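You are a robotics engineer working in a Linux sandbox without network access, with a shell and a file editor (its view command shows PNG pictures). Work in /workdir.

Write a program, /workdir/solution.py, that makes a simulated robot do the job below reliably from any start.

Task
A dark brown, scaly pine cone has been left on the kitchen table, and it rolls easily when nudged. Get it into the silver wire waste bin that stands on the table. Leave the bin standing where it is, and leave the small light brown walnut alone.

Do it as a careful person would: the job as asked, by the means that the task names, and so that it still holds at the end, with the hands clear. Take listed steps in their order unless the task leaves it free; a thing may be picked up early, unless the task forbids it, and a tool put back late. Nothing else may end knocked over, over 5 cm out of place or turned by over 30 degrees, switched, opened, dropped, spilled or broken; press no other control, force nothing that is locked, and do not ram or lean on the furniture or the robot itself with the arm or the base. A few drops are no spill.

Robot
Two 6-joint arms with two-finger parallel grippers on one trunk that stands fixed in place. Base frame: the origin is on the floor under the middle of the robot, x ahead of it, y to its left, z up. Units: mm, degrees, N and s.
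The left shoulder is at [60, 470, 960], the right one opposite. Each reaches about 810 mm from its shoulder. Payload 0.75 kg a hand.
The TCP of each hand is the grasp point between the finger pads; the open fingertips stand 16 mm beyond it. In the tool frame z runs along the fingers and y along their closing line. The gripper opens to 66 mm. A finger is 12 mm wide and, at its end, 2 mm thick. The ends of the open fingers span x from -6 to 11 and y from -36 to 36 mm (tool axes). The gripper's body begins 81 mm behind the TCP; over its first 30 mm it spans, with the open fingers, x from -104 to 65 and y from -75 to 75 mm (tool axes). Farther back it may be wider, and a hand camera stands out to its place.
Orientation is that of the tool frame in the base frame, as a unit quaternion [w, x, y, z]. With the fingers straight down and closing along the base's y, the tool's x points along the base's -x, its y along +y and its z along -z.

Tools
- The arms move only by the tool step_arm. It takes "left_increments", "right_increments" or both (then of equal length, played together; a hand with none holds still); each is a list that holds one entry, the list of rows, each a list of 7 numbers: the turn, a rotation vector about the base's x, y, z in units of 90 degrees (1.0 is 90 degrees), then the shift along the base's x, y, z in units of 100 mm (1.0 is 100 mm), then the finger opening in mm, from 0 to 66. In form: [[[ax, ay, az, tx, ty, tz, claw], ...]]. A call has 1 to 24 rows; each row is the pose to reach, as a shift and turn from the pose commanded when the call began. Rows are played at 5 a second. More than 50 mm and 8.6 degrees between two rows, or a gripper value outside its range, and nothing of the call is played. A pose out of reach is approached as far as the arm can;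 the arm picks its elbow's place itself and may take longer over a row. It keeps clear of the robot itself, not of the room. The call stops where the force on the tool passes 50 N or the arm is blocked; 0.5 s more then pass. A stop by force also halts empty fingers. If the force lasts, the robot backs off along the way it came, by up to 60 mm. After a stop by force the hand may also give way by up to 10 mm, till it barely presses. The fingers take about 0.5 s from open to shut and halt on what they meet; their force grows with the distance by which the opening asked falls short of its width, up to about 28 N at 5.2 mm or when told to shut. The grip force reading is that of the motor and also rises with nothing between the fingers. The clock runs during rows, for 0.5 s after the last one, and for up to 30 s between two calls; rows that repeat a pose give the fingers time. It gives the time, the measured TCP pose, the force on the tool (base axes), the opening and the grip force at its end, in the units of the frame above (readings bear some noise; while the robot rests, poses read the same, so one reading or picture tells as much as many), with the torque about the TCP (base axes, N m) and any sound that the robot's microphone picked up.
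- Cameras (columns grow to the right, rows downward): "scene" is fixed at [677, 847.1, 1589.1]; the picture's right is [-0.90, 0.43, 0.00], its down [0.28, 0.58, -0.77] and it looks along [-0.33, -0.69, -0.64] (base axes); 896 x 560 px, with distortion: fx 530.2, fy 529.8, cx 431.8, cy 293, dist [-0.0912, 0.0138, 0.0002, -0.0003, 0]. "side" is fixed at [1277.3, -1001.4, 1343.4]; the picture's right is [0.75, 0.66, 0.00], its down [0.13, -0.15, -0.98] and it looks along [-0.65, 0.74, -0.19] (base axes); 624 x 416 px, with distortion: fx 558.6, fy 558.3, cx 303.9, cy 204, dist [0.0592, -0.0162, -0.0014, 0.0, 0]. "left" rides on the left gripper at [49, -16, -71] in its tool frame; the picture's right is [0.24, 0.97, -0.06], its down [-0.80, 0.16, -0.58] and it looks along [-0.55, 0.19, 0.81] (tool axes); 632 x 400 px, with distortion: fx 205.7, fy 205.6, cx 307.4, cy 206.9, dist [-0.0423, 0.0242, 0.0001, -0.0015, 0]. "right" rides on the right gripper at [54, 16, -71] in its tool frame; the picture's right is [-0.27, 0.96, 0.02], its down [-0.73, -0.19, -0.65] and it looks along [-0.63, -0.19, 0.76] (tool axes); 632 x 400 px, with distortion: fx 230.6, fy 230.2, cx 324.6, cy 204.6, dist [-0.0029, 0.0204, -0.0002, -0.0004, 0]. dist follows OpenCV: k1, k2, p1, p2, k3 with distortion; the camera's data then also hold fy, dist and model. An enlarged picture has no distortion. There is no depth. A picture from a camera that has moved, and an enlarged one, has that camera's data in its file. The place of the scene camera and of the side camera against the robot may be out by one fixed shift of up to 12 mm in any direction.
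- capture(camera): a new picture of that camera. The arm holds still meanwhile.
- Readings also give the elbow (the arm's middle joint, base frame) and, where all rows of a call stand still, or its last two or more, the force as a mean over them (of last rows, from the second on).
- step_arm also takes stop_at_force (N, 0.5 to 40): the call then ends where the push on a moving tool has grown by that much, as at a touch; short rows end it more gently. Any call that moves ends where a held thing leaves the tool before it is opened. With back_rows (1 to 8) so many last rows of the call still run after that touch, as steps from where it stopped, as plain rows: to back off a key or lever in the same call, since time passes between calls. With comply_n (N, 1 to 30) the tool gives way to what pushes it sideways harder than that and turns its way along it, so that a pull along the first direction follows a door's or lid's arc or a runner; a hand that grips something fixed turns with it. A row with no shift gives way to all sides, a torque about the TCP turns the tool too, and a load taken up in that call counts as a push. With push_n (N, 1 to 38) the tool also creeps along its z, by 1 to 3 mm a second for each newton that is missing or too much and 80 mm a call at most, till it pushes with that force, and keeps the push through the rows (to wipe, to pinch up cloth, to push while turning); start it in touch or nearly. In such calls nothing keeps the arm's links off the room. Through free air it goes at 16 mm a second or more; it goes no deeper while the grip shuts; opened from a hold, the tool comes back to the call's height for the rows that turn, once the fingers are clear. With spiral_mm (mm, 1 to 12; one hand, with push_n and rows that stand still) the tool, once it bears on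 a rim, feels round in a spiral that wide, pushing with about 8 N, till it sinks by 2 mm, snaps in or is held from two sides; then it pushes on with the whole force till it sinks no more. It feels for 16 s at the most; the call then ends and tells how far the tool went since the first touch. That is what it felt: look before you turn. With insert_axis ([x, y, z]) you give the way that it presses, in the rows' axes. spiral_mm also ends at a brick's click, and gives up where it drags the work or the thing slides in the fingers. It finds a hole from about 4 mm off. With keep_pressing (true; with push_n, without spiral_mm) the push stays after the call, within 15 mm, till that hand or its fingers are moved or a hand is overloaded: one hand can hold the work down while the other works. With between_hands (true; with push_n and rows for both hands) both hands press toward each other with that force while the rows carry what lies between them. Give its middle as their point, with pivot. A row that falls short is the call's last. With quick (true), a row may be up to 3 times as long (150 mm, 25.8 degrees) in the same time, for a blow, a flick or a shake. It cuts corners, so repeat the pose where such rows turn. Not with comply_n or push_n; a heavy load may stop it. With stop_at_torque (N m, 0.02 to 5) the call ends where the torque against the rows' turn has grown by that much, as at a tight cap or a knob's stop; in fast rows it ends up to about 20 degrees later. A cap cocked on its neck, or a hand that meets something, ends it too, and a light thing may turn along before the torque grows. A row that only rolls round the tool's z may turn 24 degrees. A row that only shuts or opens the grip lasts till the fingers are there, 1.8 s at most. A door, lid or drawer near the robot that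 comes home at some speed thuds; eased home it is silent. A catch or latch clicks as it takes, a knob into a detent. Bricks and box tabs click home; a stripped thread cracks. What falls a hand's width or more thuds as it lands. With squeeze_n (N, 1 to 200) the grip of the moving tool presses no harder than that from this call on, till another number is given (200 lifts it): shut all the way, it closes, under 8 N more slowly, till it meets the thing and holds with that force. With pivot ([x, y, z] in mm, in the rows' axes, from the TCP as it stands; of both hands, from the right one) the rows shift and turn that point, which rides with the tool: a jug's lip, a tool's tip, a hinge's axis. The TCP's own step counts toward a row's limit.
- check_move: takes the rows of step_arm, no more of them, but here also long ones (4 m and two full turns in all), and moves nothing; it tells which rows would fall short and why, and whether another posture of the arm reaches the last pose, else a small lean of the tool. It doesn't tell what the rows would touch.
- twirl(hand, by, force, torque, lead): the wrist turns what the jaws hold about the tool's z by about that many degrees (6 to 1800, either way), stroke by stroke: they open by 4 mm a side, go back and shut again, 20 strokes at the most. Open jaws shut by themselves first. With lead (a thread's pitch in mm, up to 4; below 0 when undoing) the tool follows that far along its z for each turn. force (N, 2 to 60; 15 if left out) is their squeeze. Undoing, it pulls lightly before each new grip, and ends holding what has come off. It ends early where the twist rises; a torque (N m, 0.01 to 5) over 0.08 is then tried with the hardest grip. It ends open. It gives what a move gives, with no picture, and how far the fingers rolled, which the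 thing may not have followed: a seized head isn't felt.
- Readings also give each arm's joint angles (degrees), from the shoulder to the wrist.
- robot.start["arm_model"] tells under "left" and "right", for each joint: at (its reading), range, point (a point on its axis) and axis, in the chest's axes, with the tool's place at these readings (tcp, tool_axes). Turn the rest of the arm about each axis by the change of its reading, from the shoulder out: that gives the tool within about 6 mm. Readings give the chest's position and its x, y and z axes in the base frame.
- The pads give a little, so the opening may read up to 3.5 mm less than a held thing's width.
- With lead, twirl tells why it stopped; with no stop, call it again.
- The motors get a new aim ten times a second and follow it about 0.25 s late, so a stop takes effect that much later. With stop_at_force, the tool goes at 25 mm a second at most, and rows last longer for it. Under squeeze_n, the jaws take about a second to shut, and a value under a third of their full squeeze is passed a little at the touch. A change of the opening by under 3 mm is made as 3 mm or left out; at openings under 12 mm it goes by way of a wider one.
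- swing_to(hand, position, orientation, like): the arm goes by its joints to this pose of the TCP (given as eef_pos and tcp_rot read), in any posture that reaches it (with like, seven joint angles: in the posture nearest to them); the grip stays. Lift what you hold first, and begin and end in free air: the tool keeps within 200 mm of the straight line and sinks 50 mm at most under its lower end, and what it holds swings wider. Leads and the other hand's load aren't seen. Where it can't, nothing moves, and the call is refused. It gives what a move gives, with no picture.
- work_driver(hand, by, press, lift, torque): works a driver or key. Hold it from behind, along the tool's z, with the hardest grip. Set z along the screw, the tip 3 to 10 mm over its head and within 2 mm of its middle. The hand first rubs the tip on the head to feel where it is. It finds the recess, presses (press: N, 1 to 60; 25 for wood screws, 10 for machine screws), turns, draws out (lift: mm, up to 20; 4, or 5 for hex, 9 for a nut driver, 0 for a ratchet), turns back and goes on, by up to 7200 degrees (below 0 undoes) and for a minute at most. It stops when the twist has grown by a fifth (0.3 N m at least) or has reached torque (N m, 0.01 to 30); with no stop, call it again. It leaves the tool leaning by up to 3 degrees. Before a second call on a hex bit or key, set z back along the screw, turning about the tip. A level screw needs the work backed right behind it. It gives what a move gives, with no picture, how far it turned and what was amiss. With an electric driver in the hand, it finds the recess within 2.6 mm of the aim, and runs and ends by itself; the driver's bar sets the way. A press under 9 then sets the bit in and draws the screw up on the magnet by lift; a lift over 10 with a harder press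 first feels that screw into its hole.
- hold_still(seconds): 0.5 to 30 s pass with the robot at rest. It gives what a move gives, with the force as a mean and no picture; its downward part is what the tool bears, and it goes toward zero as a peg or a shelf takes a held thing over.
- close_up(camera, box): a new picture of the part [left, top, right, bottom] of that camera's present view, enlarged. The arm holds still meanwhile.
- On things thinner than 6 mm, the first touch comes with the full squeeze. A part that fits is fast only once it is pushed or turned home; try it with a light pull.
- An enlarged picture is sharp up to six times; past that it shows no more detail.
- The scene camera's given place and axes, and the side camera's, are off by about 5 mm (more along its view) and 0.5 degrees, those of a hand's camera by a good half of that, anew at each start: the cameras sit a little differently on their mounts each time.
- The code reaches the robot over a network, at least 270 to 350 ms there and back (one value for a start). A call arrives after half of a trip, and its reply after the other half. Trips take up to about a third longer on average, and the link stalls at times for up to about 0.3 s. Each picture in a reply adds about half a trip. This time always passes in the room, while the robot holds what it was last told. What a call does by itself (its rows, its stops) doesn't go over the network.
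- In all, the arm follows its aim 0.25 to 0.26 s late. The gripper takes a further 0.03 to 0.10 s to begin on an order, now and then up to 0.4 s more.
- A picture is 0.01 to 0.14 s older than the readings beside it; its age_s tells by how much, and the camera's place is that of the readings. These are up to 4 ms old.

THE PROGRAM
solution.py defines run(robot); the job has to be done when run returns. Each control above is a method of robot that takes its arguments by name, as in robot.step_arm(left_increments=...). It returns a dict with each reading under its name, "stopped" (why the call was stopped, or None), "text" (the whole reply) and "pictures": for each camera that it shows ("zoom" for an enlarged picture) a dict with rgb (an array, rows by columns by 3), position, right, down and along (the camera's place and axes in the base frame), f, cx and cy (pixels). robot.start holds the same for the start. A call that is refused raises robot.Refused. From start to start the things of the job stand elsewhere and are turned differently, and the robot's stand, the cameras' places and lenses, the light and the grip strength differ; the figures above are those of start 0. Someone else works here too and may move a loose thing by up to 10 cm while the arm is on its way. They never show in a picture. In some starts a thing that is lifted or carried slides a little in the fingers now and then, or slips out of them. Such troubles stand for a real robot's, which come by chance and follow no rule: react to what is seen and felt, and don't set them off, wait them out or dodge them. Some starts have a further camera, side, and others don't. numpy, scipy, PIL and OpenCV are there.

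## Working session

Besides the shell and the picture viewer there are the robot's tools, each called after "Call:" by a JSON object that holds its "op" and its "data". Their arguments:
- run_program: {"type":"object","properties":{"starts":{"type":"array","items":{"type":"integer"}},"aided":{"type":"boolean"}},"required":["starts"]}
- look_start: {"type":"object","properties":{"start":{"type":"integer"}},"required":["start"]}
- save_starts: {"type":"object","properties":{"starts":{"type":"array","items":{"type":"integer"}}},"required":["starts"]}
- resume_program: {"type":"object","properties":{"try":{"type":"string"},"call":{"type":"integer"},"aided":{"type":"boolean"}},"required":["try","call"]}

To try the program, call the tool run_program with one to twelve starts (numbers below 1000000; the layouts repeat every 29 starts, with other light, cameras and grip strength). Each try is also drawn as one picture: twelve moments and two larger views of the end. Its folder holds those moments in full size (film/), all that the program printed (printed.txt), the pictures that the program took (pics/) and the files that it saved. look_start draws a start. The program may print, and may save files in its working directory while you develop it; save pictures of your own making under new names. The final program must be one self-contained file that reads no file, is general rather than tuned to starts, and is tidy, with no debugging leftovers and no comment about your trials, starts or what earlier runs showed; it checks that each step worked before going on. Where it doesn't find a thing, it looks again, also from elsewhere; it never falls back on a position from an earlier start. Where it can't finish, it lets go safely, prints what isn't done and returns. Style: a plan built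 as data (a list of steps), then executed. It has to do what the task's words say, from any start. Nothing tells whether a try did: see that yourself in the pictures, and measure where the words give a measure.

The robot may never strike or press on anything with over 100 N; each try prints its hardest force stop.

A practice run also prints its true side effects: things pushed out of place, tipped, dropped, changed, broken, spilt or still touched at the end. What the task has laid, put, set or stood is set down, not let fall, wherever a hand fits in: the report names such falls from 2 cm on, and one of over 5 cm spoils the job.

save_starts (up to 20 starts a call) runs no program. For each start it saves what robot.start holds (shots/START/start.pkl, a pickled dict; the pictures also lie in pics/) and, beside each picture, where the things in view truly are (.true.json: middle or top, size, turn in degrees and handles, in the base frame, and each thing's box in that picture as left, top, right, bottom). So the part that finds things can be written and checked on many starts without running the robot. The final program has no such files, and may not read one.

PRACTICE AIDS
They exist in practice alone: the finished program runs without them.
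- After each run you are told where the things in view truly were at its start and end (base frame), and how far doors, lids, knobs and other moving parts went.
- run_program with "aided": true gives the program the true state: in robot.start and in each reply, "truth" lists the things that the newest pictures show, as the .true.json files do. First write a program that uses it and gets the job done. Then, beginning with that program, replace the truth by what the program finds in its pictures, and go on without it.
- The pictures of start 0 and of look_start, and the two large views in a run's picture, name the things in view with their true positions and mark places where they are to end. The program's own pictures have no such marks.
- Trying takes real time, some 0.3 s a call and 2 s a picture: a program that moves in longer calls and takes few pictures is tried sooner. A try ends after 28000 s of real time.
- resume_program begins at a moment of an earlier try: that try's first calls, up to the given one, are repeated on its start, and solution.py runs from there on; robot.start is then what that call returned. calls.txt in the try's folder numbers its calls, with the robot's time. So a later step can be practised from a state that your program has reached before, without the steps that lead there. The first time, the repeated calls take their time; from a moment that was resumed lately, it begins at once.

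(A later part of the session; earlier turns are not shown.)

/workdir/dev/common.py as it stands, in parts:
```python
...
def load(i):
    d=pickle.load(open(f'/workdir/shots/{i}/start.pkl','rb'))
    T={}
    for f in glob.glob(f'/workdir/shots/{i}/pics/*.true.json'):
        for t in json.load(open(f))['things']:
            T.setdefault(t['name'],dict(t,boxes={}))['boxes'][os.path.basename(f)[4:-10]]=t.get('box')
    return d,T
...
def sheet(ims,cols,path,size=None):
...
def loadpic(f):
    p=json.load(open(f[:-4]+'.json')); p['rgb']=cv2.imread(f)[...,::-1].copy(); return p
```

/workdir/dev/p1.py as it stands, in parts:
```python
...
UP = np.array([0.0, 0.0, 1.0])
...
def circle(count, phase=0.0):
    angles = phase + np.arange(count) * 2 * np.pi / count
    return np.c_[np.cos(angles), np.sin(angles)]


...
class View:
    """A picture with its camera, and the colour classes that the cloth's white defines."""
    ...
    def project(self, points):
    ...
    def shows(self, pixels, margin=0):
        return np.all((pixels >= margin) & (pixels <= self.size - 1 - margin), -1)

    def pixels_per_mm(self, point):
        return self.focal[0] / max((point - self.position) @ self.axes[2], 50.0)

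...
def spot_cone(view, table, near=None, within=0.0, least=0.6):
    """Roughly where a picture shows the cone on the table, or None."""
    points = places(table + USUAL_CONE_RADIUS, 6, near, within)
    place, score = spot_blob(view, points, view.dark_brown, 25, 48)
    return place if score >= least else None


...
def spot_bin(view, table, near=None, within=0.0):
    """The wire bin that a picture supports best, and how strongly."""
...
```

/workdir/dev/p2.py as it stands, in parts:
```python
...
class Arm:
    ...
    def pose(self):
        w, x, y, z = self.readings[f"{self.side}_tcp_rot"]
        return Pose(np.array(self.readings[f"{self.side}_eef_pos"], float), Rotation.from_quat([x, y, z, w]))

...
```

```bash
cd /workdir && cat dev/p2.py && cat dev/x1.py && cat dev/common.py dev/ed.py dev/pics.py && ls runs shots | head -100
```

```text
# ---------------------------------------------------------------------------------------- arms

SHOULDERS = {"left": np.array([60.0, 470.0, 960.0]), "right": np.array([60.0, -470.0, 960.0])}
UPPER_ARM, FOREARM, HAND_LENGTH = 305.9, 300.0, 199.7
OPEN, SHUT = 66.0, 0.0


class Setback(Exception):
    """A step did not work out; the job goes on from a fresh look."""


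class Pose(NamedTuple):
    position: np.ndarray
    rotation: Rotation

    @property
    def forward(self):
        return self.rotation.apply(UP)

    @property
    def wrist(self):
        return self.position - HAND_LENGTH * self.forward

    def to_base(self, points):
        return self.position + self.rotation.apply(points)

    def to_tool(self, points):
        return self.rotation.inv().apply(points - self.position)

    def shifted(self, by):
        return Pose(self.position + by, self.rotation)


class Arm:
    """One arm: its geometry, its latest readings, and moves to absolute poses."""

    def __init__(self, robot, side):
        self.robot, self.side, self.shoulder = robot, side, SHOULDERS[side]
        self.readings = robot.start
        self.commanded = self.pose
        self.opening = OPEN
        self.camera_shift = None

    @property
    def pose(self):
        w, x, y, z = self.readings[f"{self.side}_tcp_rot"]
        return Pose(np.array(self.readings[f"{self.side}_eef_pos"], float), Rotation.from_quat([x, y, z, w]))

    @property
    def width(self):
        return self.readings[f"{self.side}_grip_width"]

    def distance(self, point):
        return np.linalg.norm((point - self.shoulder)[:2])

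    def heading(self, point):
        """The turn about the vertical that points the arm at `point`."""
        x, y = (point - self.shoulder)[:2]
        return Rotation.from_rotvec(np.arctan2(y, x) * UP)

    def aimed(self, point, tilt, roll=0.0, tool_point=np.zeros(3)):
        """The pose with `tool_point` at `point` and the fingers leaning outward by `tilt` from straight down."""
        rotation = self.heading(point) * Rotation.from_euler("YZ", [180 - tilt, roll], degrees=True)
        return Pose(point - rotation.apply(tool_point), rotation)

    def elbow(self, pose):
        """Where the elbow is at `pose`; None if that is out of reach or needs the arm nearly straight."""
        line = pose.wrist - self.shoulder
        length = np.linalg.norm(line)
        if not 170 < length < 596:
            return None
        along = (length ** 2 + UPPER_ARM ** 2 - FOREARM ** 2) / (2 * length)
        upward = unit(UP - line * line[2] / length ** 2)
        elbow = self.shoulder + line * along / length + upward * np.sqrt(UPPER_ARM ** 2 - along ** 2)
        return elbow if unit(pose.wrist - elbow) @ pose.forward > np.cos(np.radians(118)) else None

    def between(self, start, end, share):
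        """A pose on the way between two poses, with the wrist sweeping round the shoulder."""
        headings = [self.heading(pose.wrist) for pose in (start, end)]
        wrists = [h.inv().apply(pose.wrist - self.shoulder) for h, pose in zip(headings, (start, end))]
        turns = [h.inv() * pose.rotation for h, pose in zip(headings, (start, end))]
        heading, turn = [a * Rotation.from_rotvec(share * (a.inv() * b).as_rotvec()) for a, b in (headings, turns)]
        wrist = self.shoulder + heading.apply(wrists[0] + share * (wrists[1] - wrists[0]))
        return Pose(wrist + (heading * turn).apply(HAND_LENGTH * UP), heading * turn)

    def path(self, start, end, step):
        """Poses from `start` (left out) to `end`, about `step` mm and at most 7 degrees apart."""
        marks = [self.between(start, end, share) for share in np.linspace(0, 1, 9)]
        worst = max(max(np.linalg.norm(b.position - a.position) / step,
                        np.degrees((b.rotation * a.rotation.inv()).magnitude()) / 7) for a, b in zip(marks, marks[1:]))
        count = max(int(np.ceil(8 * worst)), 1)
        return [self.between(start, end, k / count) for k in range(1, count + 1)]

    def play(self, poses, **options):
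        """Run poses as the rows of one call; tells why it was stopped, or None."""
        rows = [np.r_[(pose.rotation * self.commanded.rotation.inv()).as_rotvec(degrees=True) / 90,
                      (pose.position - self.commanded.position) / 100, self.opening].tolist() for pose in poses]
        self.readings = self.robot.step_arm(**{f"{self.side}_increments": [rows]}, **options)
        cut_short = self.readings["stopped"] or "out of reach" in self.readings["text"]
        self.commanded = self.pose if cut_short else poses[-1]
        return self.readings["stopped"]

    def move(self, *goals, step=35.0):
        poses = [pose for a, b in zip((self.commanded, *goals), goals) for pose in self.path(a, b, step)]
        for first in range(0, len(poses), 24):
            stopped = self.play(poses[first:first + 24])
            if stopped:
                raise Setback(f"the {self.side} arm was stopped: {stopped}")

    def creep(self, position, step=6.0):
        """Bring the TCP's reading to a nearby position in spite of joint friction, most exactly sideways."""
        self.move(self.commanded.shifted(position - self.pose.position), step=step)
        sideways = self.heading(position).apply([0, 1, 0])
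        for _ in range(8):
            miss = (position - self.pose.position) @ sideways
            if abs(miss) < 0.5:
                break
            self.move(self.commanded.shifted(miss * sideways))

    def grip(self, opening, **options):
        self.opening = opening
        self.play([self.commanded] * 2, **options)

    def look(self):
        """A picture from the hand's camera, with the camera's place corrected against the fingers."""
        view = View(self.robot.capture(camera=self.side)["pictures"][self.side])
        if self.camera_shift is None and self.width > OPEN - 1:
            self.camera_shift = camera_error(view, *self.pose)
        if self.camera_shift is not None:
            view.position += self.pose.rotation.apply(self.camera_shift)
        return view


import json
LOG=open('log.txt','w')
np.set_printoptions(precision=1,suppress=True,linewidth=200)
def log(*a): print(*a,file=LOG,flush=True)
def truth(d,name):
    for x in d['truth']:
        if name in x['name']: return x
def zoom(robot,cam,P,half):
    v=View(robot.start['pictures'][cam]);u=v.project(P);r=half*v.pixels_per_mm(P)*np.array([1.5,1])
    if not v.shows(u): return
    return robot.close_up(camera=cam,box=[int(x) for x in np.r_[np.maximum(u-r,0),np.minimum(u+r,v.size)]])
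def run(robot):
    c=truth(robot.start,'cone');b=truth(robot.start,'basket');C=np.array(c['centre']);B=np.array(b['centre']);z0=c['foot_top_z'][0]
    log(c)
    for cam in ('scene','side'): zoom(robot,cam,C,60)
    a=min((Arm(robot,s) for s in SHOULDERS),key=lambda a:max(a.distance(C),a.distance(B)))
    tilt=next(t for t in range(0,60,5) if a.elbow(a.aimed(C,t).shifted(a.heading(C).apply([25,0,0]))) is not None and a.elbow(a.aimed(C,t,0,np.array([4,0,150]))) is not None)
    log(a.side,a.distance(C),tilt)
    def high(P,t):
        R=a.aimed(P,t).rotation;return Pose(a.shoulder+a.heading(P).apply([330,0,370])+R.apply(HAND_LENGTH*UP),R)
    def tr(tag):
        t=truth(robot.capture(camera=a.side),'cone');log(tag,a.width,a.readings[a.side+'_finger_force'],t and (t['centre'],t['tilt'],t['yaw'],a.pose.to_tool(np.array(t['centre']))))
    a.move(high(C,tilt),a.aimed(C,tilt,0,np.array([4,0,150])))
    s=c['size'][0]/65;pl=C;prev=None;drift=np.zeros(3)
    for d in (90,55,40,None):
        v=a.look();pl=spot_cone(v,pl[2]-32,pl,60);n=trace_cone(v,pl);k,m=fit_cone(v,n,pl,UP)
        pl=v.position+s*(k.centre-v.position);t=a.pose.to_tool(pl)
        if prev is None: prev=(pl,t,v.position,k.centre-v.position)
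        else: drift=(pl-prev[0])/(prev[1][2]-t[2]);log('  R est %.2f'%(32*np.linalg.norm(v.position-prev[2])/np.linalg.norm(k.centre-v.position-prev[3])))
        log(len(n),'%.2f'%m,t,drift*100)
        if d: a.creep(pl+drift*(t[2]-d)-a.pose.rotation.apply([4,0,d]))
    Z=a.pose.to_tool(pl)[2]
    R=a.pose.rotation;cR=a.commanded.rotation;sg=-1 if tilt<15 else 1
    for d,x in ((30,20),(12,22),(-5,18),(-5,0)):
        sw=Rotation.from_rotvec([0,-sg*x/210,0])
        goal=Pose(pl+drift*(Z-d)-R.apply([4,0,d]),R)
        w=a.commanded.wrist+goal.wrist-a.pose.wrist
        a.move(Pose(w+(cR*sw).apply(HAND_LENGTH*UP),cR*sw),step=5)
        a.creep(goal.wrist+(R*sw).apply(HAND_LENGTH*UP))
        tr('round %d %d %s'%(d,x,a.pose.to_tool(pl+drift*(Z-d))))
    a.grip(SHUT,squeeze_n=18);tr('grip')
    a.move(a.commanded.shifted(60*UP),step=10);tr('lift')
    a.move(high(C,tilt));tr('high')
    t=55 if a.distance(B)<650 else 70
    a.move(high(B,t));tr('over')
    a.move(a.aimed(B+[0,0,120],t));tr('in')
    for cam in ('scene','side'):
        o=zoom(robot,cam,a.pose.wrist+60*a.pose.forward,220)
    json.dump([a.side,a.pose.position.tolist(),a.pose.rotation.as_quat().tolist()],open('pose.json','w'))
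    a.grip(OPEN);log(a.readings.get('heard'));a.move(high(B,t));tr('end')
import pickle, json, glob, os, numpy as np, cv2
def load(i):
    d=pickle.load(open(f'/workdir/shots/{i}/start.pkl','rb'))
    T={}
    for f in glob.glob(f'/workdir/shots/{i}/pics/*.true.json'):
        for t in json.load(open(f))['things']:
            T.setdefault(t['name'],dict(t,boxes={}))['boxes'][os.path.basename(f)[4:-10]]=t.get('box')
    return d,T
def starts():
    return sorted(int(os.path.basename(p)) for p in glob.glob('/workdir/shots/*'))
def sheet(ims,cols,path,size=None):
    if size is None: size=(max(i.shape[1] for i in ims),max(i.shape[0] for i in ims))
    w,h=size; rows=(len(ims)+cols-1)//cols
    S=np.zeros((rows*h,cols*w,3),np.uint8)
    for k,im in enumerate(ims):
        s=min(w/im.shape[1],h/im.shape[0])
        r=cv2.resize(im,None,fx=s,fy=s,interpolation=cv2.INTER_AREA if s<1 else cv2.INTER_CUBIC)[:h,:w]
        S[k//cols*h:k//cols*h+r.shape[0],k%cols*w:k%cols*w+r.shape[1]]=r
    cv2.imwrite(path,S[...,::-1])
from scipy.spatial.transform import Rotation as Ro
np.set_printoptions(precision=2,suppress=True,linewidth=200)
class Cam:
    def __init__(s,p):
        s.pos=np.array(p['position'],float); s.R=Ro.from_matrix(np.array([p['right'],p['down'],p['along']])).as_matrix()
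        s.K=np.array([[p['f'],0,p['cx']],[0,p.get('fy',p['f']),p['cy']],[0,0,1.]]); s.d=np.array(p.get('dist',[0]*5),float); s.rgb=p.get('rgb')
    def proj(s,P):
        q=(np.atleast_2d(P)-s.pos)@s.R.T
        return cv2.projectPoints(q,np.zeros(3),np.zeros(3),s.K,s.d)[0][:,0]
    def ray(s,uv):
        n=cv2.undistortPoints(np.array(uv,float).reshape(-1,1,2),s.K,s.d)[:,0]
        return np.c_[n,np.ones(len(n))]@s.R
def loadpic(f):
    p=json.load(open(f[:-4]+'.json')); p['rgb']=cv2.imread(f)[...,::-1].copy(); return p
def sub(path,start,end,new):
    s=open(path).read(); i=s.index(start); j=s.index(end,i+1) if end else len(s)
    open(path,'w').write(s[:i]+new+s[j:])
def rep(path,old,new):
    s=open(path).read(); assert s.count(old)==1,(s.count(old),old); open(path,'w').write(s.replace(old,new))
import sys
from common import *
run=glob.glob(f'/workdir/runs/{sys.argv[1]}*')[0]
pat=sys.argv[2] if len(sys.argv)>2 else ''
cols=int(sys.argv[3]) if len(sys.argv)>3 else 3
w=int(sys.argv[4]) if len(sys.argv)>4 else 560
import re
fs=[f for f in sorted(glob.glob(run+'/pics/*.png')+glob.glob(run+'/dbg*.png')) if re.search(pat,os.path.basename(f)) and not os.path.basename(f).startswith('000')]
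ims=[]
for f in fs:
    im=cv2.imread(f)[...,::-1].copy(); cv2.putText(im,os.path.basename(f)[:-4],(5,22),0,0.7,(255,0,255),2); ims.append(im)
sheet(ims,cols,'/workdir/dev/v.png',(w,int(w*0.64)))
print(len(fs))
runs:
003_start18
004_start10
004_start5
005_start1
005_start10
005_start11
005_start22
005_start6
006_start10
006_start22
006_start7
007_start10
007_start22
007_start23
007_start5
007_start6

shots:
0
1
10
11
12
13
14
15
16
17
18
19
2
20
21
22
23
24
25
26
27
28
29
3
30
31
32
33
34
35
36
37
38
39
4
5
6
7
8
9
```

View /workdir/start0/pics/000_scene.png

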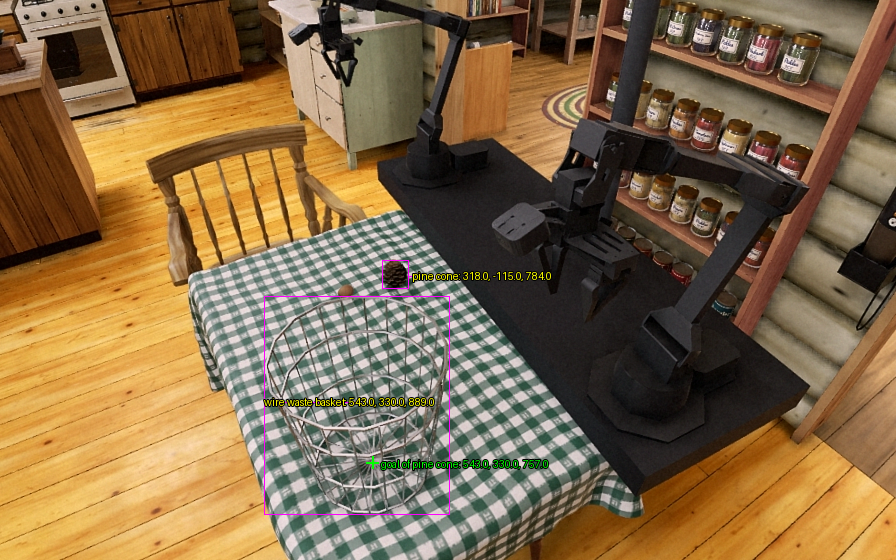

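```bash
cd /workdir/dev && ls ../runs/007_start10 ../runs/007_start10/pics && cat ../runs/007_start10/log.txt && cat t_hand.py t_scene.py
```

```text
../runs/007_start10:
calls.txt
film
film.png
log.txt
pics
pose.json
printed.txt
solution.py

../runs/007_start10/pics:
000_left.json
000_left.png
000_right.json
000_right.png
000_scene.json
000_scene.png
000_side.json
000_side.png
001_zoom.json
001_zoom.png
002_zoom.json
002_zoom.png
004_right.json
004_right.png
011_right.json
011_right.png
014_right.json
014_right.png
016_right.json
016_right.png
022_right.json
022_right.png
026_right.json
026_right.png
029_right.json
029_right.png
035_right.json
035_right.png
038_right.json
038_right.png
040_right.json
040_right.png
043_right.json
043_right.png
045_right.json
045_right.png
048_right.json
048_right.png
049_zoom.json
049_zoom.png
050_zoom.json
050_zoom.png
054_right.json
054_right.png
{'name': 'pine cone', 'centre': [334.0, -507.0, 789.0], 'size': [68.0, 68.0, 74.0], 'yaw': 9.0, 'tilt': 0, 'foot_top_z': [752.0, 827.0]}
right 276.4868893817571 0
48 0.33 [  3.9  -6.  156.8] [0. 0. 0.]
  R est 32.94
48 0.31 [ 4.2  3.1 90.7] [0.6 4.2 1.2]
  R est 33.24
48 0.29 [ 4.1  0.1 56.6] [0.7 4.5 0.6]
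  R est 33.17
48 0.22 [ 3.7  0.2 39.2] [1.  4.3 0.8]
round 30 20 [-19.2  -0.6  28.7] 66.0 0.0 ([334.0, -507.0, 789.0], 0, 9.0, array([-19.7,   0.4,  24.5]))
round 12 22 [-19.9  -0.2  10.1] 66.0 0.0 ([334.0, -507.0, 789.0], 0, 9.0, array([-20.3,   0. ,   6.1]))
round -5 18 [-11.7  -0.4  -5.4] 66.0 0.1 ([334.0, -507.0, 789.0], 0, 9.0, array([-12.1,  -1. ,  -9.3]))
round -5 0 [ 3.6  0.2 -6.3] 66.0 0.0 ([334.0, -507.0, 789.0], 0, 9.0, array([  2.9,  -0.4, -10.1]))
grip 60.2 17.2 ([333.0, -507.0, 789.0], 0, 9.0, array([  3.6,  -0.5, -10.2]))
lift 60.1 17.1 ([327.0, -506.0, 840.0], 2, 9.0, array([  3.4,  -0. , -10.4]))
high 60.1 16.8 ([382.0, -513.0, 1139.0], 1, 11.0, array([  3.2,   0.8, -11.4]))
over 60.1 17.4 ([484.0, -245.0, 1216.0], 54, 56.0, array([  2.7,  -0.9, -12.3]))
in 60.1 16.7 ([578.0, -198.0, 1039.0], 57, 56.0, array([  2.5,  -4.1, -11.6]))
thud
end 66.0 0.1 ([550.0, -189.0, 785.0], 110, 106.0, array([287.6,  13.5, 299.6]))
from common import *
from p1 import *
import re
for run,i,h in (('004_start5',5,'right'),('004_start10',10,'right')):
    d,T=load(i);C=np.array(T['pine cone']['centre'])
    v0=View(d['pictures'][h]);R0=Ro.from_quat(d[h+'_tcp_rot'],scalar_first=True);p0=np.array(d[h+'_eef_pos'])
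    mount=R0.inv().apply(v0.position-p0);A=v0.axes@R0.as_matrix()
    for f in sorted(glob.glob(f'/workdir/runs/{run}/pics/*_{h}.png'))[1:28]:
        v=View(loadpic(f));R=Ro.from_matrix(v.axes.T@A);p=v.position-R.apply(mount)
        e=camera_error(v,p,R);e0=camera_error(v0,p0,R0);v.position+=R.apply(e0)
        pl=spot_cone(v,750,C,100)
        if pl is None: print('none');continue
        n=trace_cone(v,pl);c,m=fit_cone(v,n,pl,UP)
        s=T['pine cone']['size'][0]/64;cc=v.position+s*(c.centre-v.position)
        print(f[-13:-10],e,len(n),'%.2f sl %.2f'%(m,c.slimness),'seen',R.inv().apply(cc-p).round(1),'seen-read',R.inv().apply(cc-C).round(1))
import sys,time
from common import *
from p1 import *
cam=sys.argv[1]
sel=[int(a) for a in sys.argv[2:]] or starts()
for i in sel:
    d,T=load(i)
    if cam not in d['pictures']: continue
    v=View(d['pictures'][cam]);t=time.time()
    c=T['pine cone'];b=T['wire waste basket'];z=c['foot_top_z'][0]
    P=places(782,6);p,s=spot_blob(v,P,v.dark_brown,25,48)
    _,s2=spot_blob(v,P[np.linalg.norm(P-c['centre'],axis=1)>90],v.dark_brown,25,48)
    w=spot_walnut(v,750,p) if p is not None else None
    B,sb=spot_bin(v,z)
    print(i,'cone',(p-c['centre'])[:2].round(),'%.2f %.2f'%(s,s2),'bin',(B.foot-b['centre'])[:2].round(),'%.3f %.2f'%(B.radius/b['size'][0],sb),'w',w if w is None else (w-p)[:2].round(),'%.1fs'%(time.time()-t))
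```

```bash
cd /workdir/dev && cat > t_body.py <<'EOF'
from common import *
from p1 import *
H=[]
for s in (-1,1):
    H+= [(4,s*36,8,9),(2,s*41,-14,14),(0,s*46,-40,19),(0,s*52,-68,24),(0,s*55,-96,26)]
H+=[(0,0,-100,30),(-82,0,-105,36),(50,0,-80,26),(0,0,-140,35),(0,0,-180,32),(-45,0,-125,22)]
H=np.array(H,float)
ims=[]
for st in (10,22,6,5):
    run=f'/workdir/runs/007_start{st}'
    side,p,q=json.load(open(run+'/pose.json'));R=Ro.from_quat(q)
    for f in sorted(glob.glob(run+'/pics/*_zoom.png'))[-2:]:
        pic=loadpic(f);v=View(pic);im=np.clip((pic['rgb']/255.)**0.55*255,0,255).astype(np.uint8).copy()
        for h in H:
            P=p+R.apply(h[:3]);u=v.project(P);cv2.circle(im,tuple(int(x) for x in u),int(h[3]*v.pixels_per_mm(P)),(255,0,0),1)
        ims.append(im)
sheet(ims,3,'v.png',(660,440))
EOF
python t_body.py
```

```text
(no output)
```

View /workdir/dev/v.png

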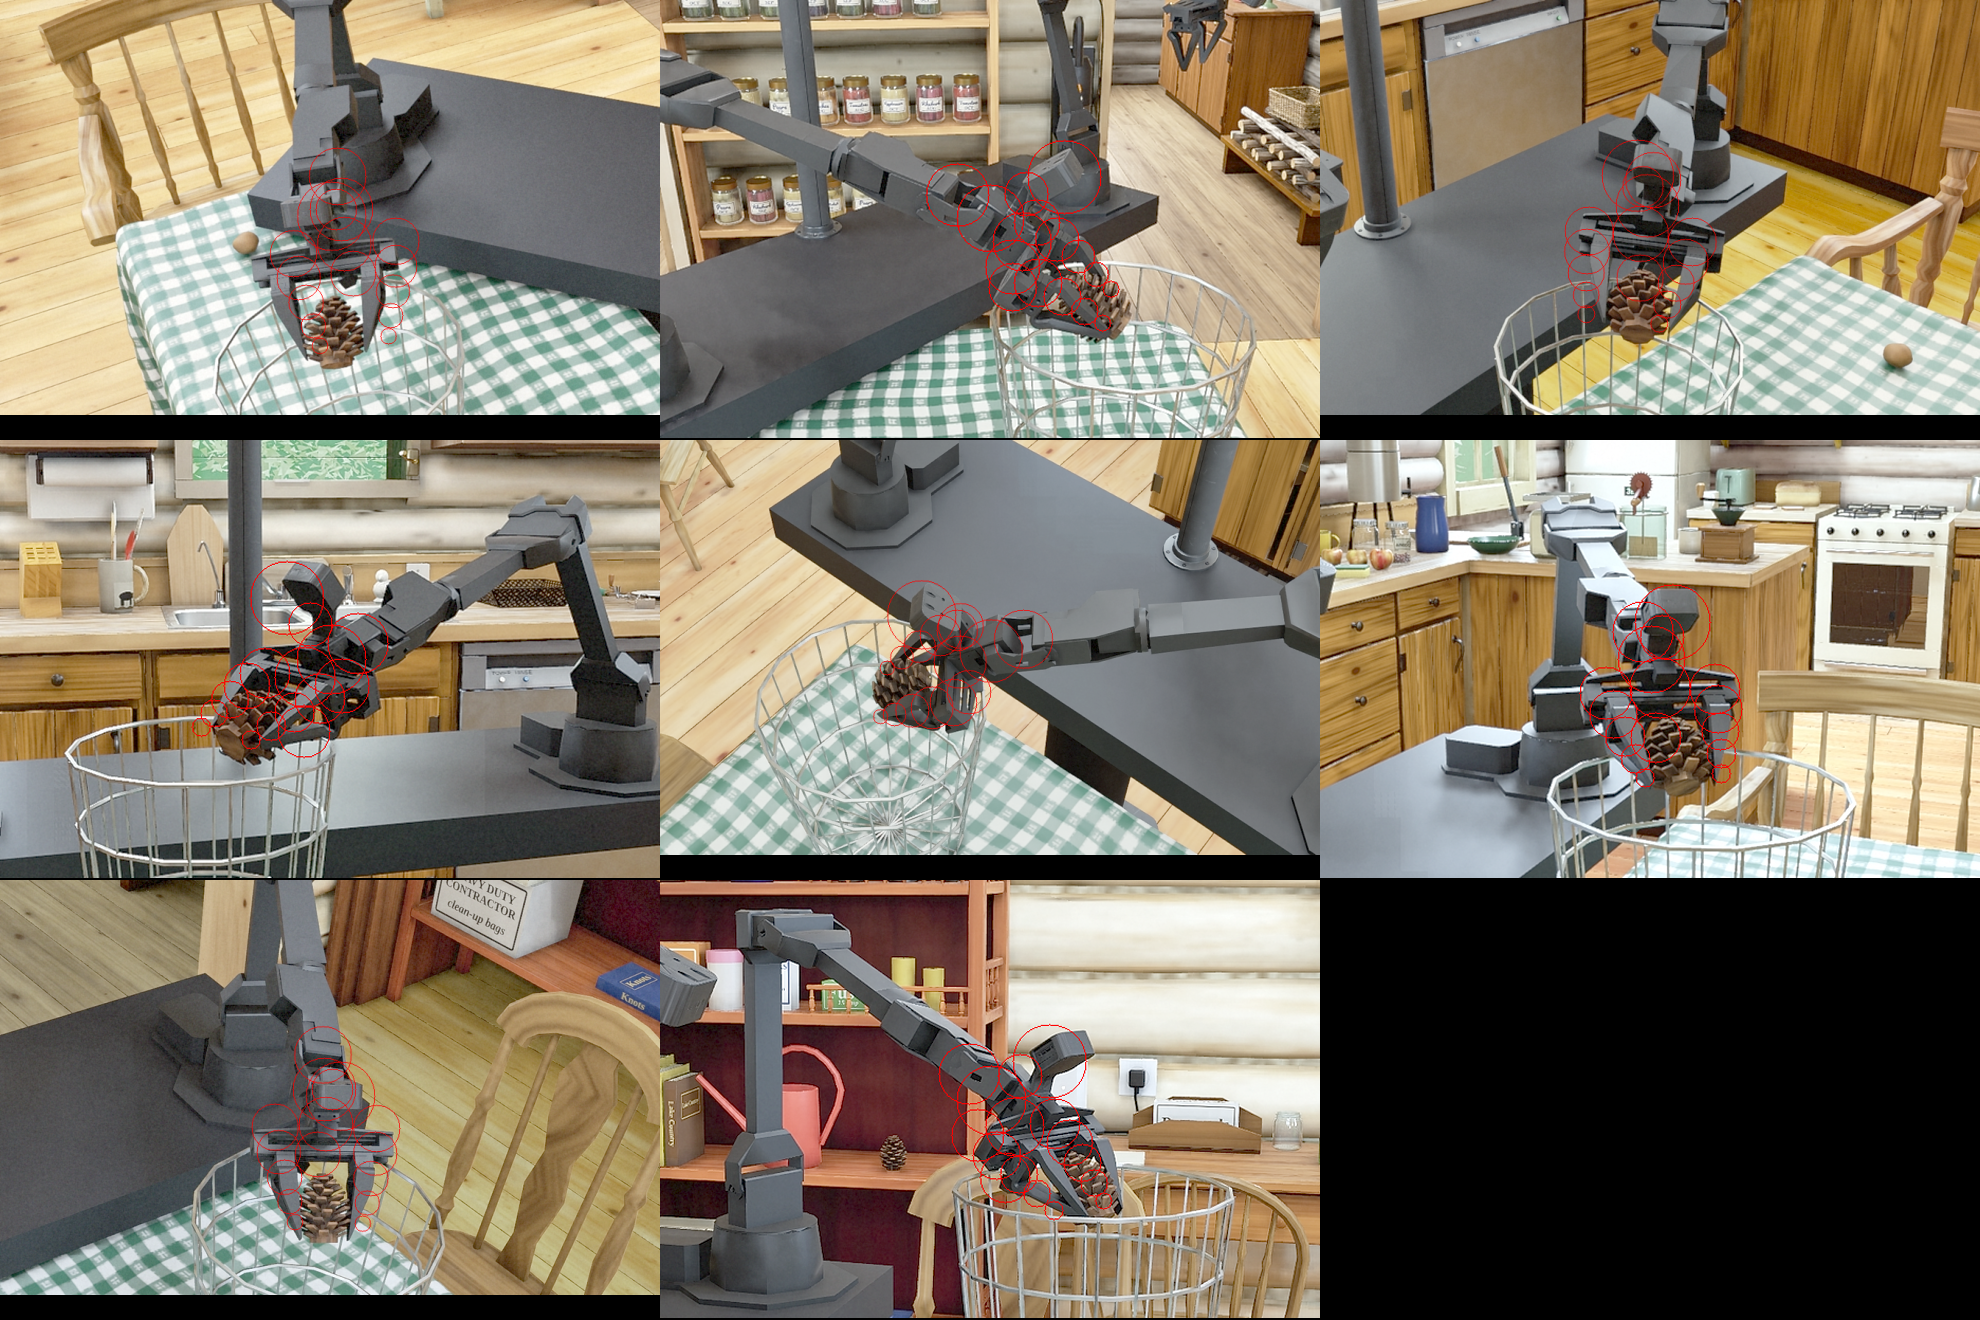

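```bash
cd /workdir/dev && sed -i 's/^sheet(.*/sheet([ims[3],ims[7],ims[1],ims[4]],2,"v.png",(950,640))/' t_body.py && python t_body.py
```

```text
(no output)
```

View /workdir/dev/v.png

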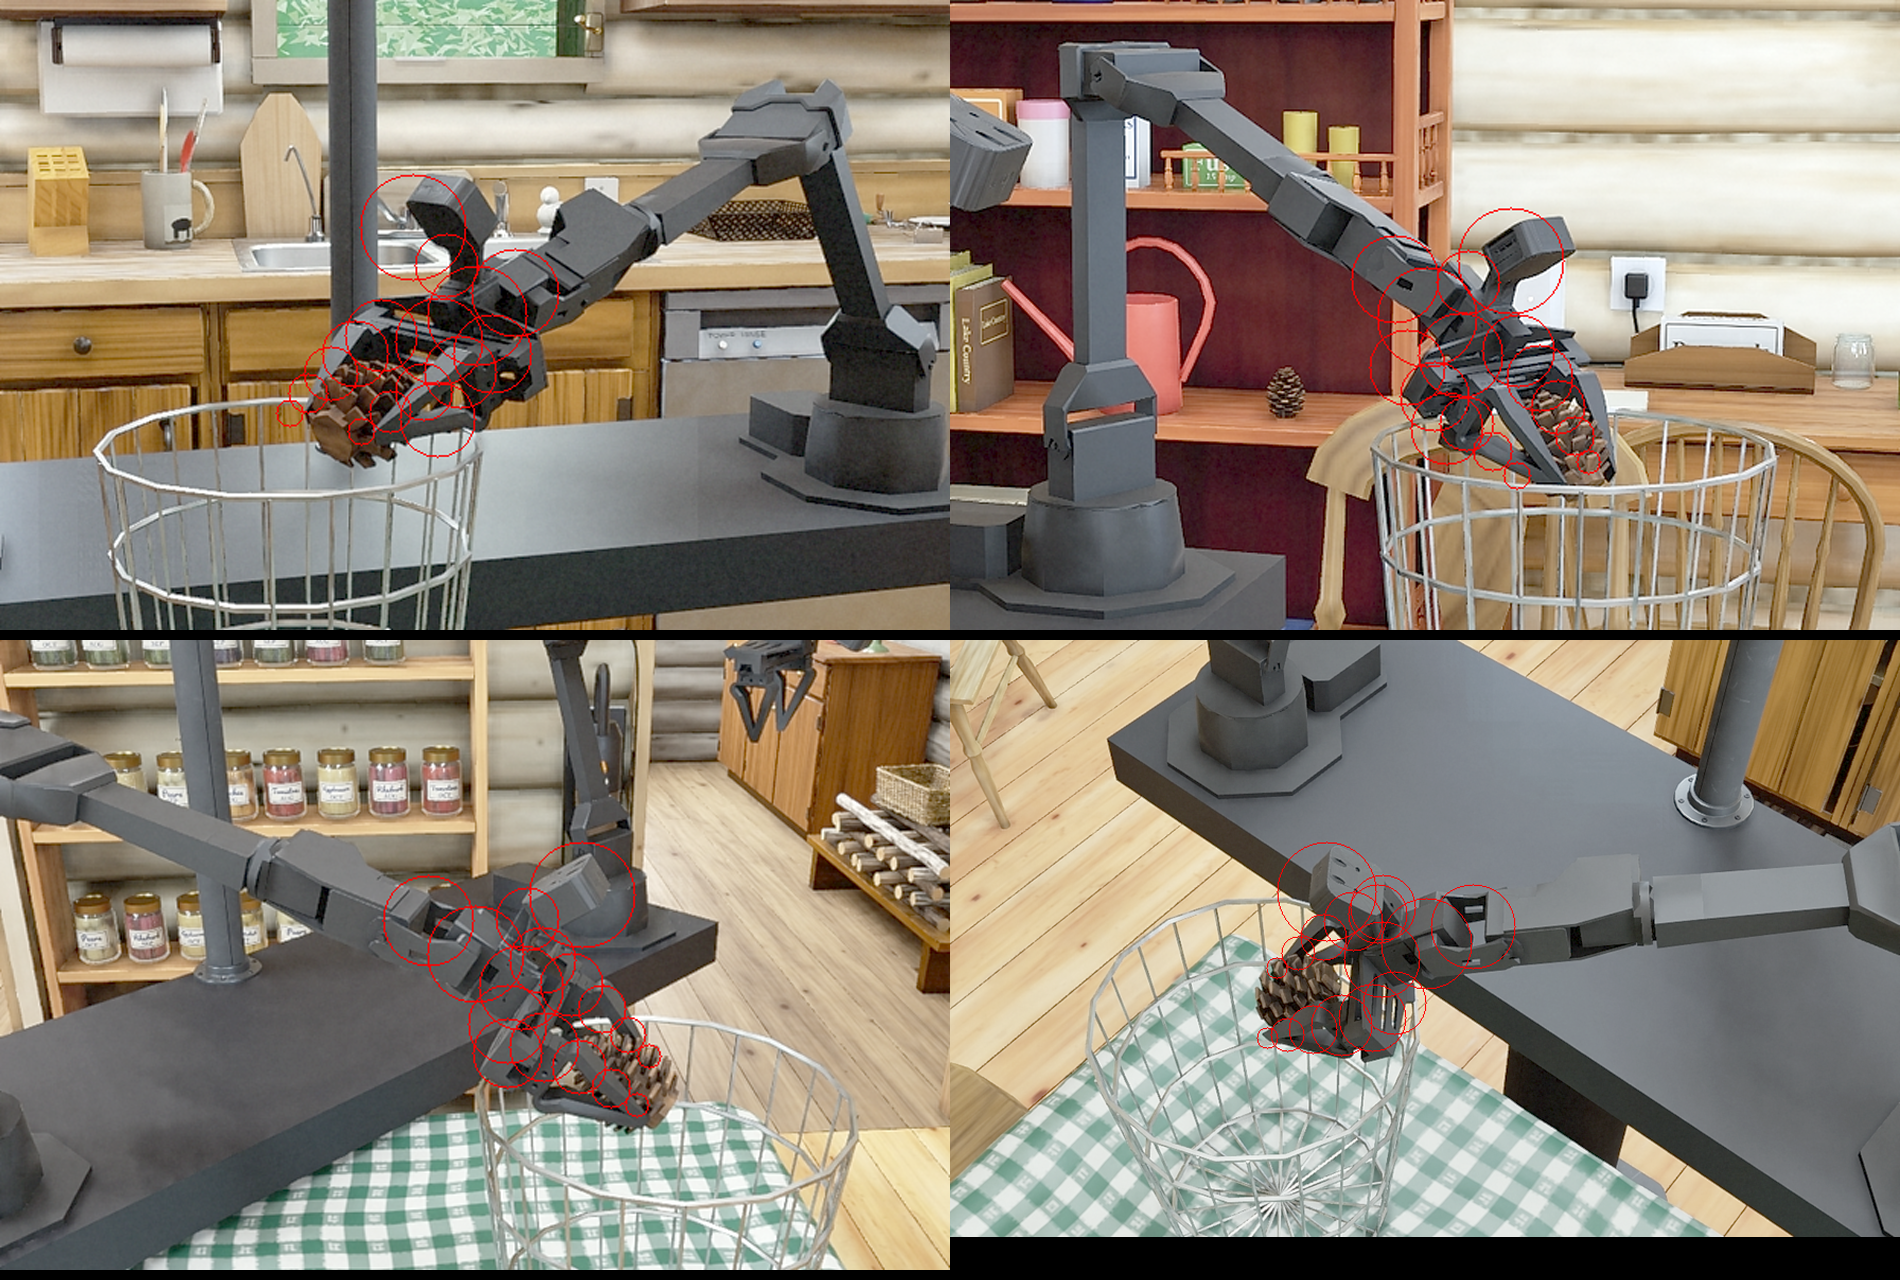

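```bash
cd /workdir/dev && nproc && cat > t_misc.py <<'EOF'
from common import *
from p1 import *
from multiprocessing import Pool
def one(i):
    d,T=load(i);o=[]
    for h in ('left','right'):
        R=Ro.from_quat(d[h+'_tcp_rot'],scalar_first=True);p=np.array(d[h+'_eef_pos'])
        o+=[p.round().astype(int),int(np.degrees(np.arccos(-R.apply(UP)[2]))),R.inv().apply(np.array(d['pictures'][h]['position'])-p).round().astype(int)]
    v=View(d['pictures']['scene']);c=T['pine cone'];b=T['wire waste basket'];z=c['foot_top_z'][0]
    p=spot_cone(v,750);B,s=spot_bin(v,750)
    sh=np.r_[c['centre'][:2],z+32]-p
    fl=v.shows(v.project(B.foot+np.c_[circle(16)*B.radius*.8,np.full(16,20)])).mean()
    return i,*o,'sh',sh.round().astype(int),'res',(B.foot+sh-b['centre'])[:2].round().astype(int),int(B.top+sh[2]-b['foot_top_z'][1]),'%.2f'%fl
with Pool(4) as P:
    for r in P.map(one,range(0,32)): print(*r)
EOF
python t_misc.py
```

```text
2
0 [ 300  470 1158] 0 [ 49 -15 -71] [ 300 -470 1158] 0 [ 54  16 -72] sh [ 2 15 -1] res [6 5] -3 1.00
1 [ 300  470 1158] 0 [ 50 -19 -71] [ 300 -470 1157] 0 [ 51  10 -73] sh [-4 -2  9] res [0 3] 0 1.00
2 [ 294  198 1197] 0 [ 55 -16 -72] [ 300 -470 1157] 0 [ 52  10 -73] sh [-2 -4 -7] res [-2  4] -4 1.00
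3 [ 300  471 1194] 0 [ 50  -7 -70] [ 291 -203 1196] 0 [ 50  16 -73] sh [-4 22  2] res [-5  0] -5 1.00
4 [ 300  470 1157] 0 [ 50 -10 -72] [ 300 -470 1158] 0 [ 55  21 -75] sh [-12   5  -3] res [-2 -3] -6 1.00
5 [ 283  213 1216] 0 [ 57 -10 -74] [ 300 -470 1157] 0 [ 46  11 -69] sh [-6 18 -1] res [-3 -3] -7 1.00
6 [ 273  227 1225] 0 [ 54 -11 -73] [ 300 -470 1158] 0 [ 52  13 -68] sh [-9 -9  1] res [-3  1] -4 1.00
7 [ 300  470 1158] 0 [ 56  -8 -74] [ 298 -294 1224] 0 [ 46  17 -69] sh [ 9 -1  8] res [-1  0] -4 1.00
8 [ 300  470 1158] 0 [ 46 -14 -71] [ 286 -210 1206] 0 [ 55  13 -71] sh [6 3 4] res [1 3] 0 0.56
9 [ 300  471 1158] 0 [ 55 -10 -68] [ 300 -470 1158] 0 [ 46  12 -71] sh [ 3 -2  8] res [ 1 -1] -1 1.00
10 [ 300  470 1157] 0 [ 50 -14 -73] [ 279 -312 1216] 0 [ 51  17 -75] sh [-17  12   2] res [-4  0] -2 1.00
11 [ 300  471 1158] 0 [ 49 -11 -71] [ 293 -377 1221] 0 [ 47  15 -70] sh [ 1  2 11] res [-4  0] -2 1.00
12 [ 300  470 1158] 0 [ 50 -11 -70] [ 300 -470 1158] 0 [ 52  13 -71] sh [ 3 13  9] res [ 3 -4] -1 1.00
13 [ 292  301 1196] 0 [ 50 -17 -70] [ 300 -470 1157] 0 [ 51  10 -72] sh [ 13 -15   6] res [ 5 -1] -1 1.00
14 [ 300  470 1186] 0 [ 47 -18 -69] [ 253 -143 1188] 0 [ 54  12 -71] sh [-1 -8 -4] res [-2  1] -4 1.00
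15 [ 288  305 1235] 0 [ 51 -13 -68] [ 300 -470 1158] 0 [ 55  15 -72] sh [ 5  8 10] res [-1 -1] 0 1.00
16 [ 282  216 1203] 0 [ 46 -14 -69] [ 300 -470 1158] 0 [ 55  20 -75] sh [18 -4  3] res [ 9 -1] -2 1.00
17 [ 300  470 1157] 0 [ 55 -11 -72] [ 300 -470 1158] 0 [ 57  12 -73] sh [ 3  7 -3] res [1 2] -6 1.00
18 [ 299  293 1185] 0 [ 47  -7 -69] [ 300 -470 1158] 0 [ 48   9 -73] sh [-8  5 -5] res [-1 -9] -7 1.00
19 [ 300  469 1157] 0 [ 47 -15 -70] [ 285 -212 1222] 0 [ 51  14 -69] sh [ 3 -5  5] res [ 1 -6] -3 1.00
20 [ 300  470 1158] 0 [ 53 -10 -68] [ 300 -470 1158] 0 [ 52   9 -75] sh [-5 -9  1] res [0 1] -1 1.00
21 [ 300  470 1158] 0 [ 52 -14 -73] [ 295 -197 1202] 0 [ 49  10 -72] sh [-5 14 -7] res [-3 -2] -8 1.00
22 [ 263  124 1194] 0 [ 49 -16 -73] [ 300 -470 1158] 0 [ 53  13 -70] sh [-2 -4  8] res [-4  3] -2 0.62
23 [ 292  202 1196] 0 [ 47 -17 -72] [ 300 -470 1158] 0 [ 51   9 -70] sh [-10   0  -8] res [-1 -4] -5 1.00
24 [ 300  470 1157] 0 [ 49 -16 -69] [ 301 -470 1157] 0 [ 53  14 -75] sh [-14   4  -3] res [-1 -2] -4 1.00
25 [ 300  470 1157] 0 [ 54 -11 -70] [ 300 -470 1158] 0 [ 50  16 -74] sh [ 3 -1  8] res [ 4 -5] -4 1.00
26 [ 301  470 1158] 0 [ 46 -17 -69] [ 300 -470 1157] 0 [ 50  16 -72] sh [ 0 13 -4] res [5 6] -3 1.00
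27 [ 300  470 1158] 0 [ 53 -14 -69] [ 300 -470 1158] 0 [ 54  15 -75] sh [ -3 -16   8] res [-2  2] -1 1.00
28 [ 300  191 1204] 0 [ 57 -11 -72] [ 301 -470 1158] 0 [ 55  13 -72] sh [-4 -7  5] res [-3  1] -1 1.00
29 [ 270  230 1216] 0 [ 58  -8 -72] [ 300 -470 1158] 0 [ 53  20 -74] sh [ 3  8 -1] res [ 1 -1] -3 1.00
30 [ 300  470 1158] 0 [ 55 -19 -73] [ 300 -470 1157] 0 [ 53  13 -72] sh [  6 -11   9] res [-2  8] 1 1.00
31 [ 302  186 1197] 0 [ 53 -14 -70] [ 300 -470 1157] 0 [ 47  14 -71] sh [-2  5 -7] res [-1  2] -5 1.00
```

```bash
cd /workdir/dev && cat > t_misc.py <<'EOF'
from common import *
ims=[]
for i in range(29):
    d,T=load(i)
    print(i,np.array(d['pictures']['scene']['position']).round().astype(int),'cone',np.array(T['pine cone']['centre'][:2]).astype(int),'bin',np.array(T['wire waste basket']['centre'][:2]).astype(int),'side' in d['pictures'])
    if i in (2,3,8,13,14,17,19,22,1):
        im=d['pictures']['scene']['rgb'].copy();cv2.putText(im,str(i),(5,42),0,1.5,(255,0,255),3);ims.append(im)
sheet(ims,3,'v.png',(560,350))
EOF
python t_misc.py
```

```text
0 [ 677  847 1589] cone [ 318 -115] bin [543 330] True
1 [1279   71 1527] cone [581 -32] bin [502 234] True
2 [ 769  508 1678] cone [598 260] bin [533   1] True
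3 [ 729 -953 1651] cone [ 334 -218] bin [601  79] True
4 [ 779 -543 1632] cone [332 -61] bin [376 147] True
5 [1237 -514 1917] cone [414 -30] bin [497 222] True
6 [ 880  474 1859] cone [666 390] bin [451 -30] True
7 [ 805 -502 1624] cone [ 369 -295] bin [426  50] True
8 [ 755 -554 1789] cone [434  83] bin [ 468 -339] True
9 [ 435  622 1747] cone [ 423 -176] bin [422 198] True
10 [1311  353 1891] cone [ 334 -507] bin [ 591 -186] True
11 [1232  -94 1859] cone [ 644 -722] bin [ 370 -845] True
12 [1141  383 1540] cone [459 181] bin [471 -70] True
13 [ 883 -204 1848] cone [254 -41] bin [482 344] True
14 [ 624 -544 1529] cone [ 352 -187] bin [438 114] True
15 [ 958  560 1964] cone [587 134] bin [779 465] True
16 [1158 -319 1588] cone [319 -75] bin [547 234] True
17 [ 827 -740 1573] cone [ 588 -155] bin [541 198] True
18 [ 936 -659 1510] cone [416  11] bin [461 273] True
19 [ 325  748 1695] cone [ 291 -329] bin [425 133] True
20 [ 873 -693 2108] cone [484 -90] bin [554 167] True
21 [ 706 -493 1586] cone [ 363 -191] bin [464  89] True
22 [ 831 -714 1522] cone [487 206] bin [ 393 -146] True
23 [ 963 -445 1586] cone [256 -74] bin [440 181] True
24 [1052  -36 1865] cone [ 493 -197] bin [566  37] True
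25 [ 926 -528 1640] cone [ 395 -113] bin [536 223] True
26 [1014  698 1888] cone [ 432 -236] bin [367 133] True
27 [ 986 -603 1646] cone [528 -61] bin [593 237] True
28 [ 744 -722 1567] cone [530 -58] bin [471 246] True
```

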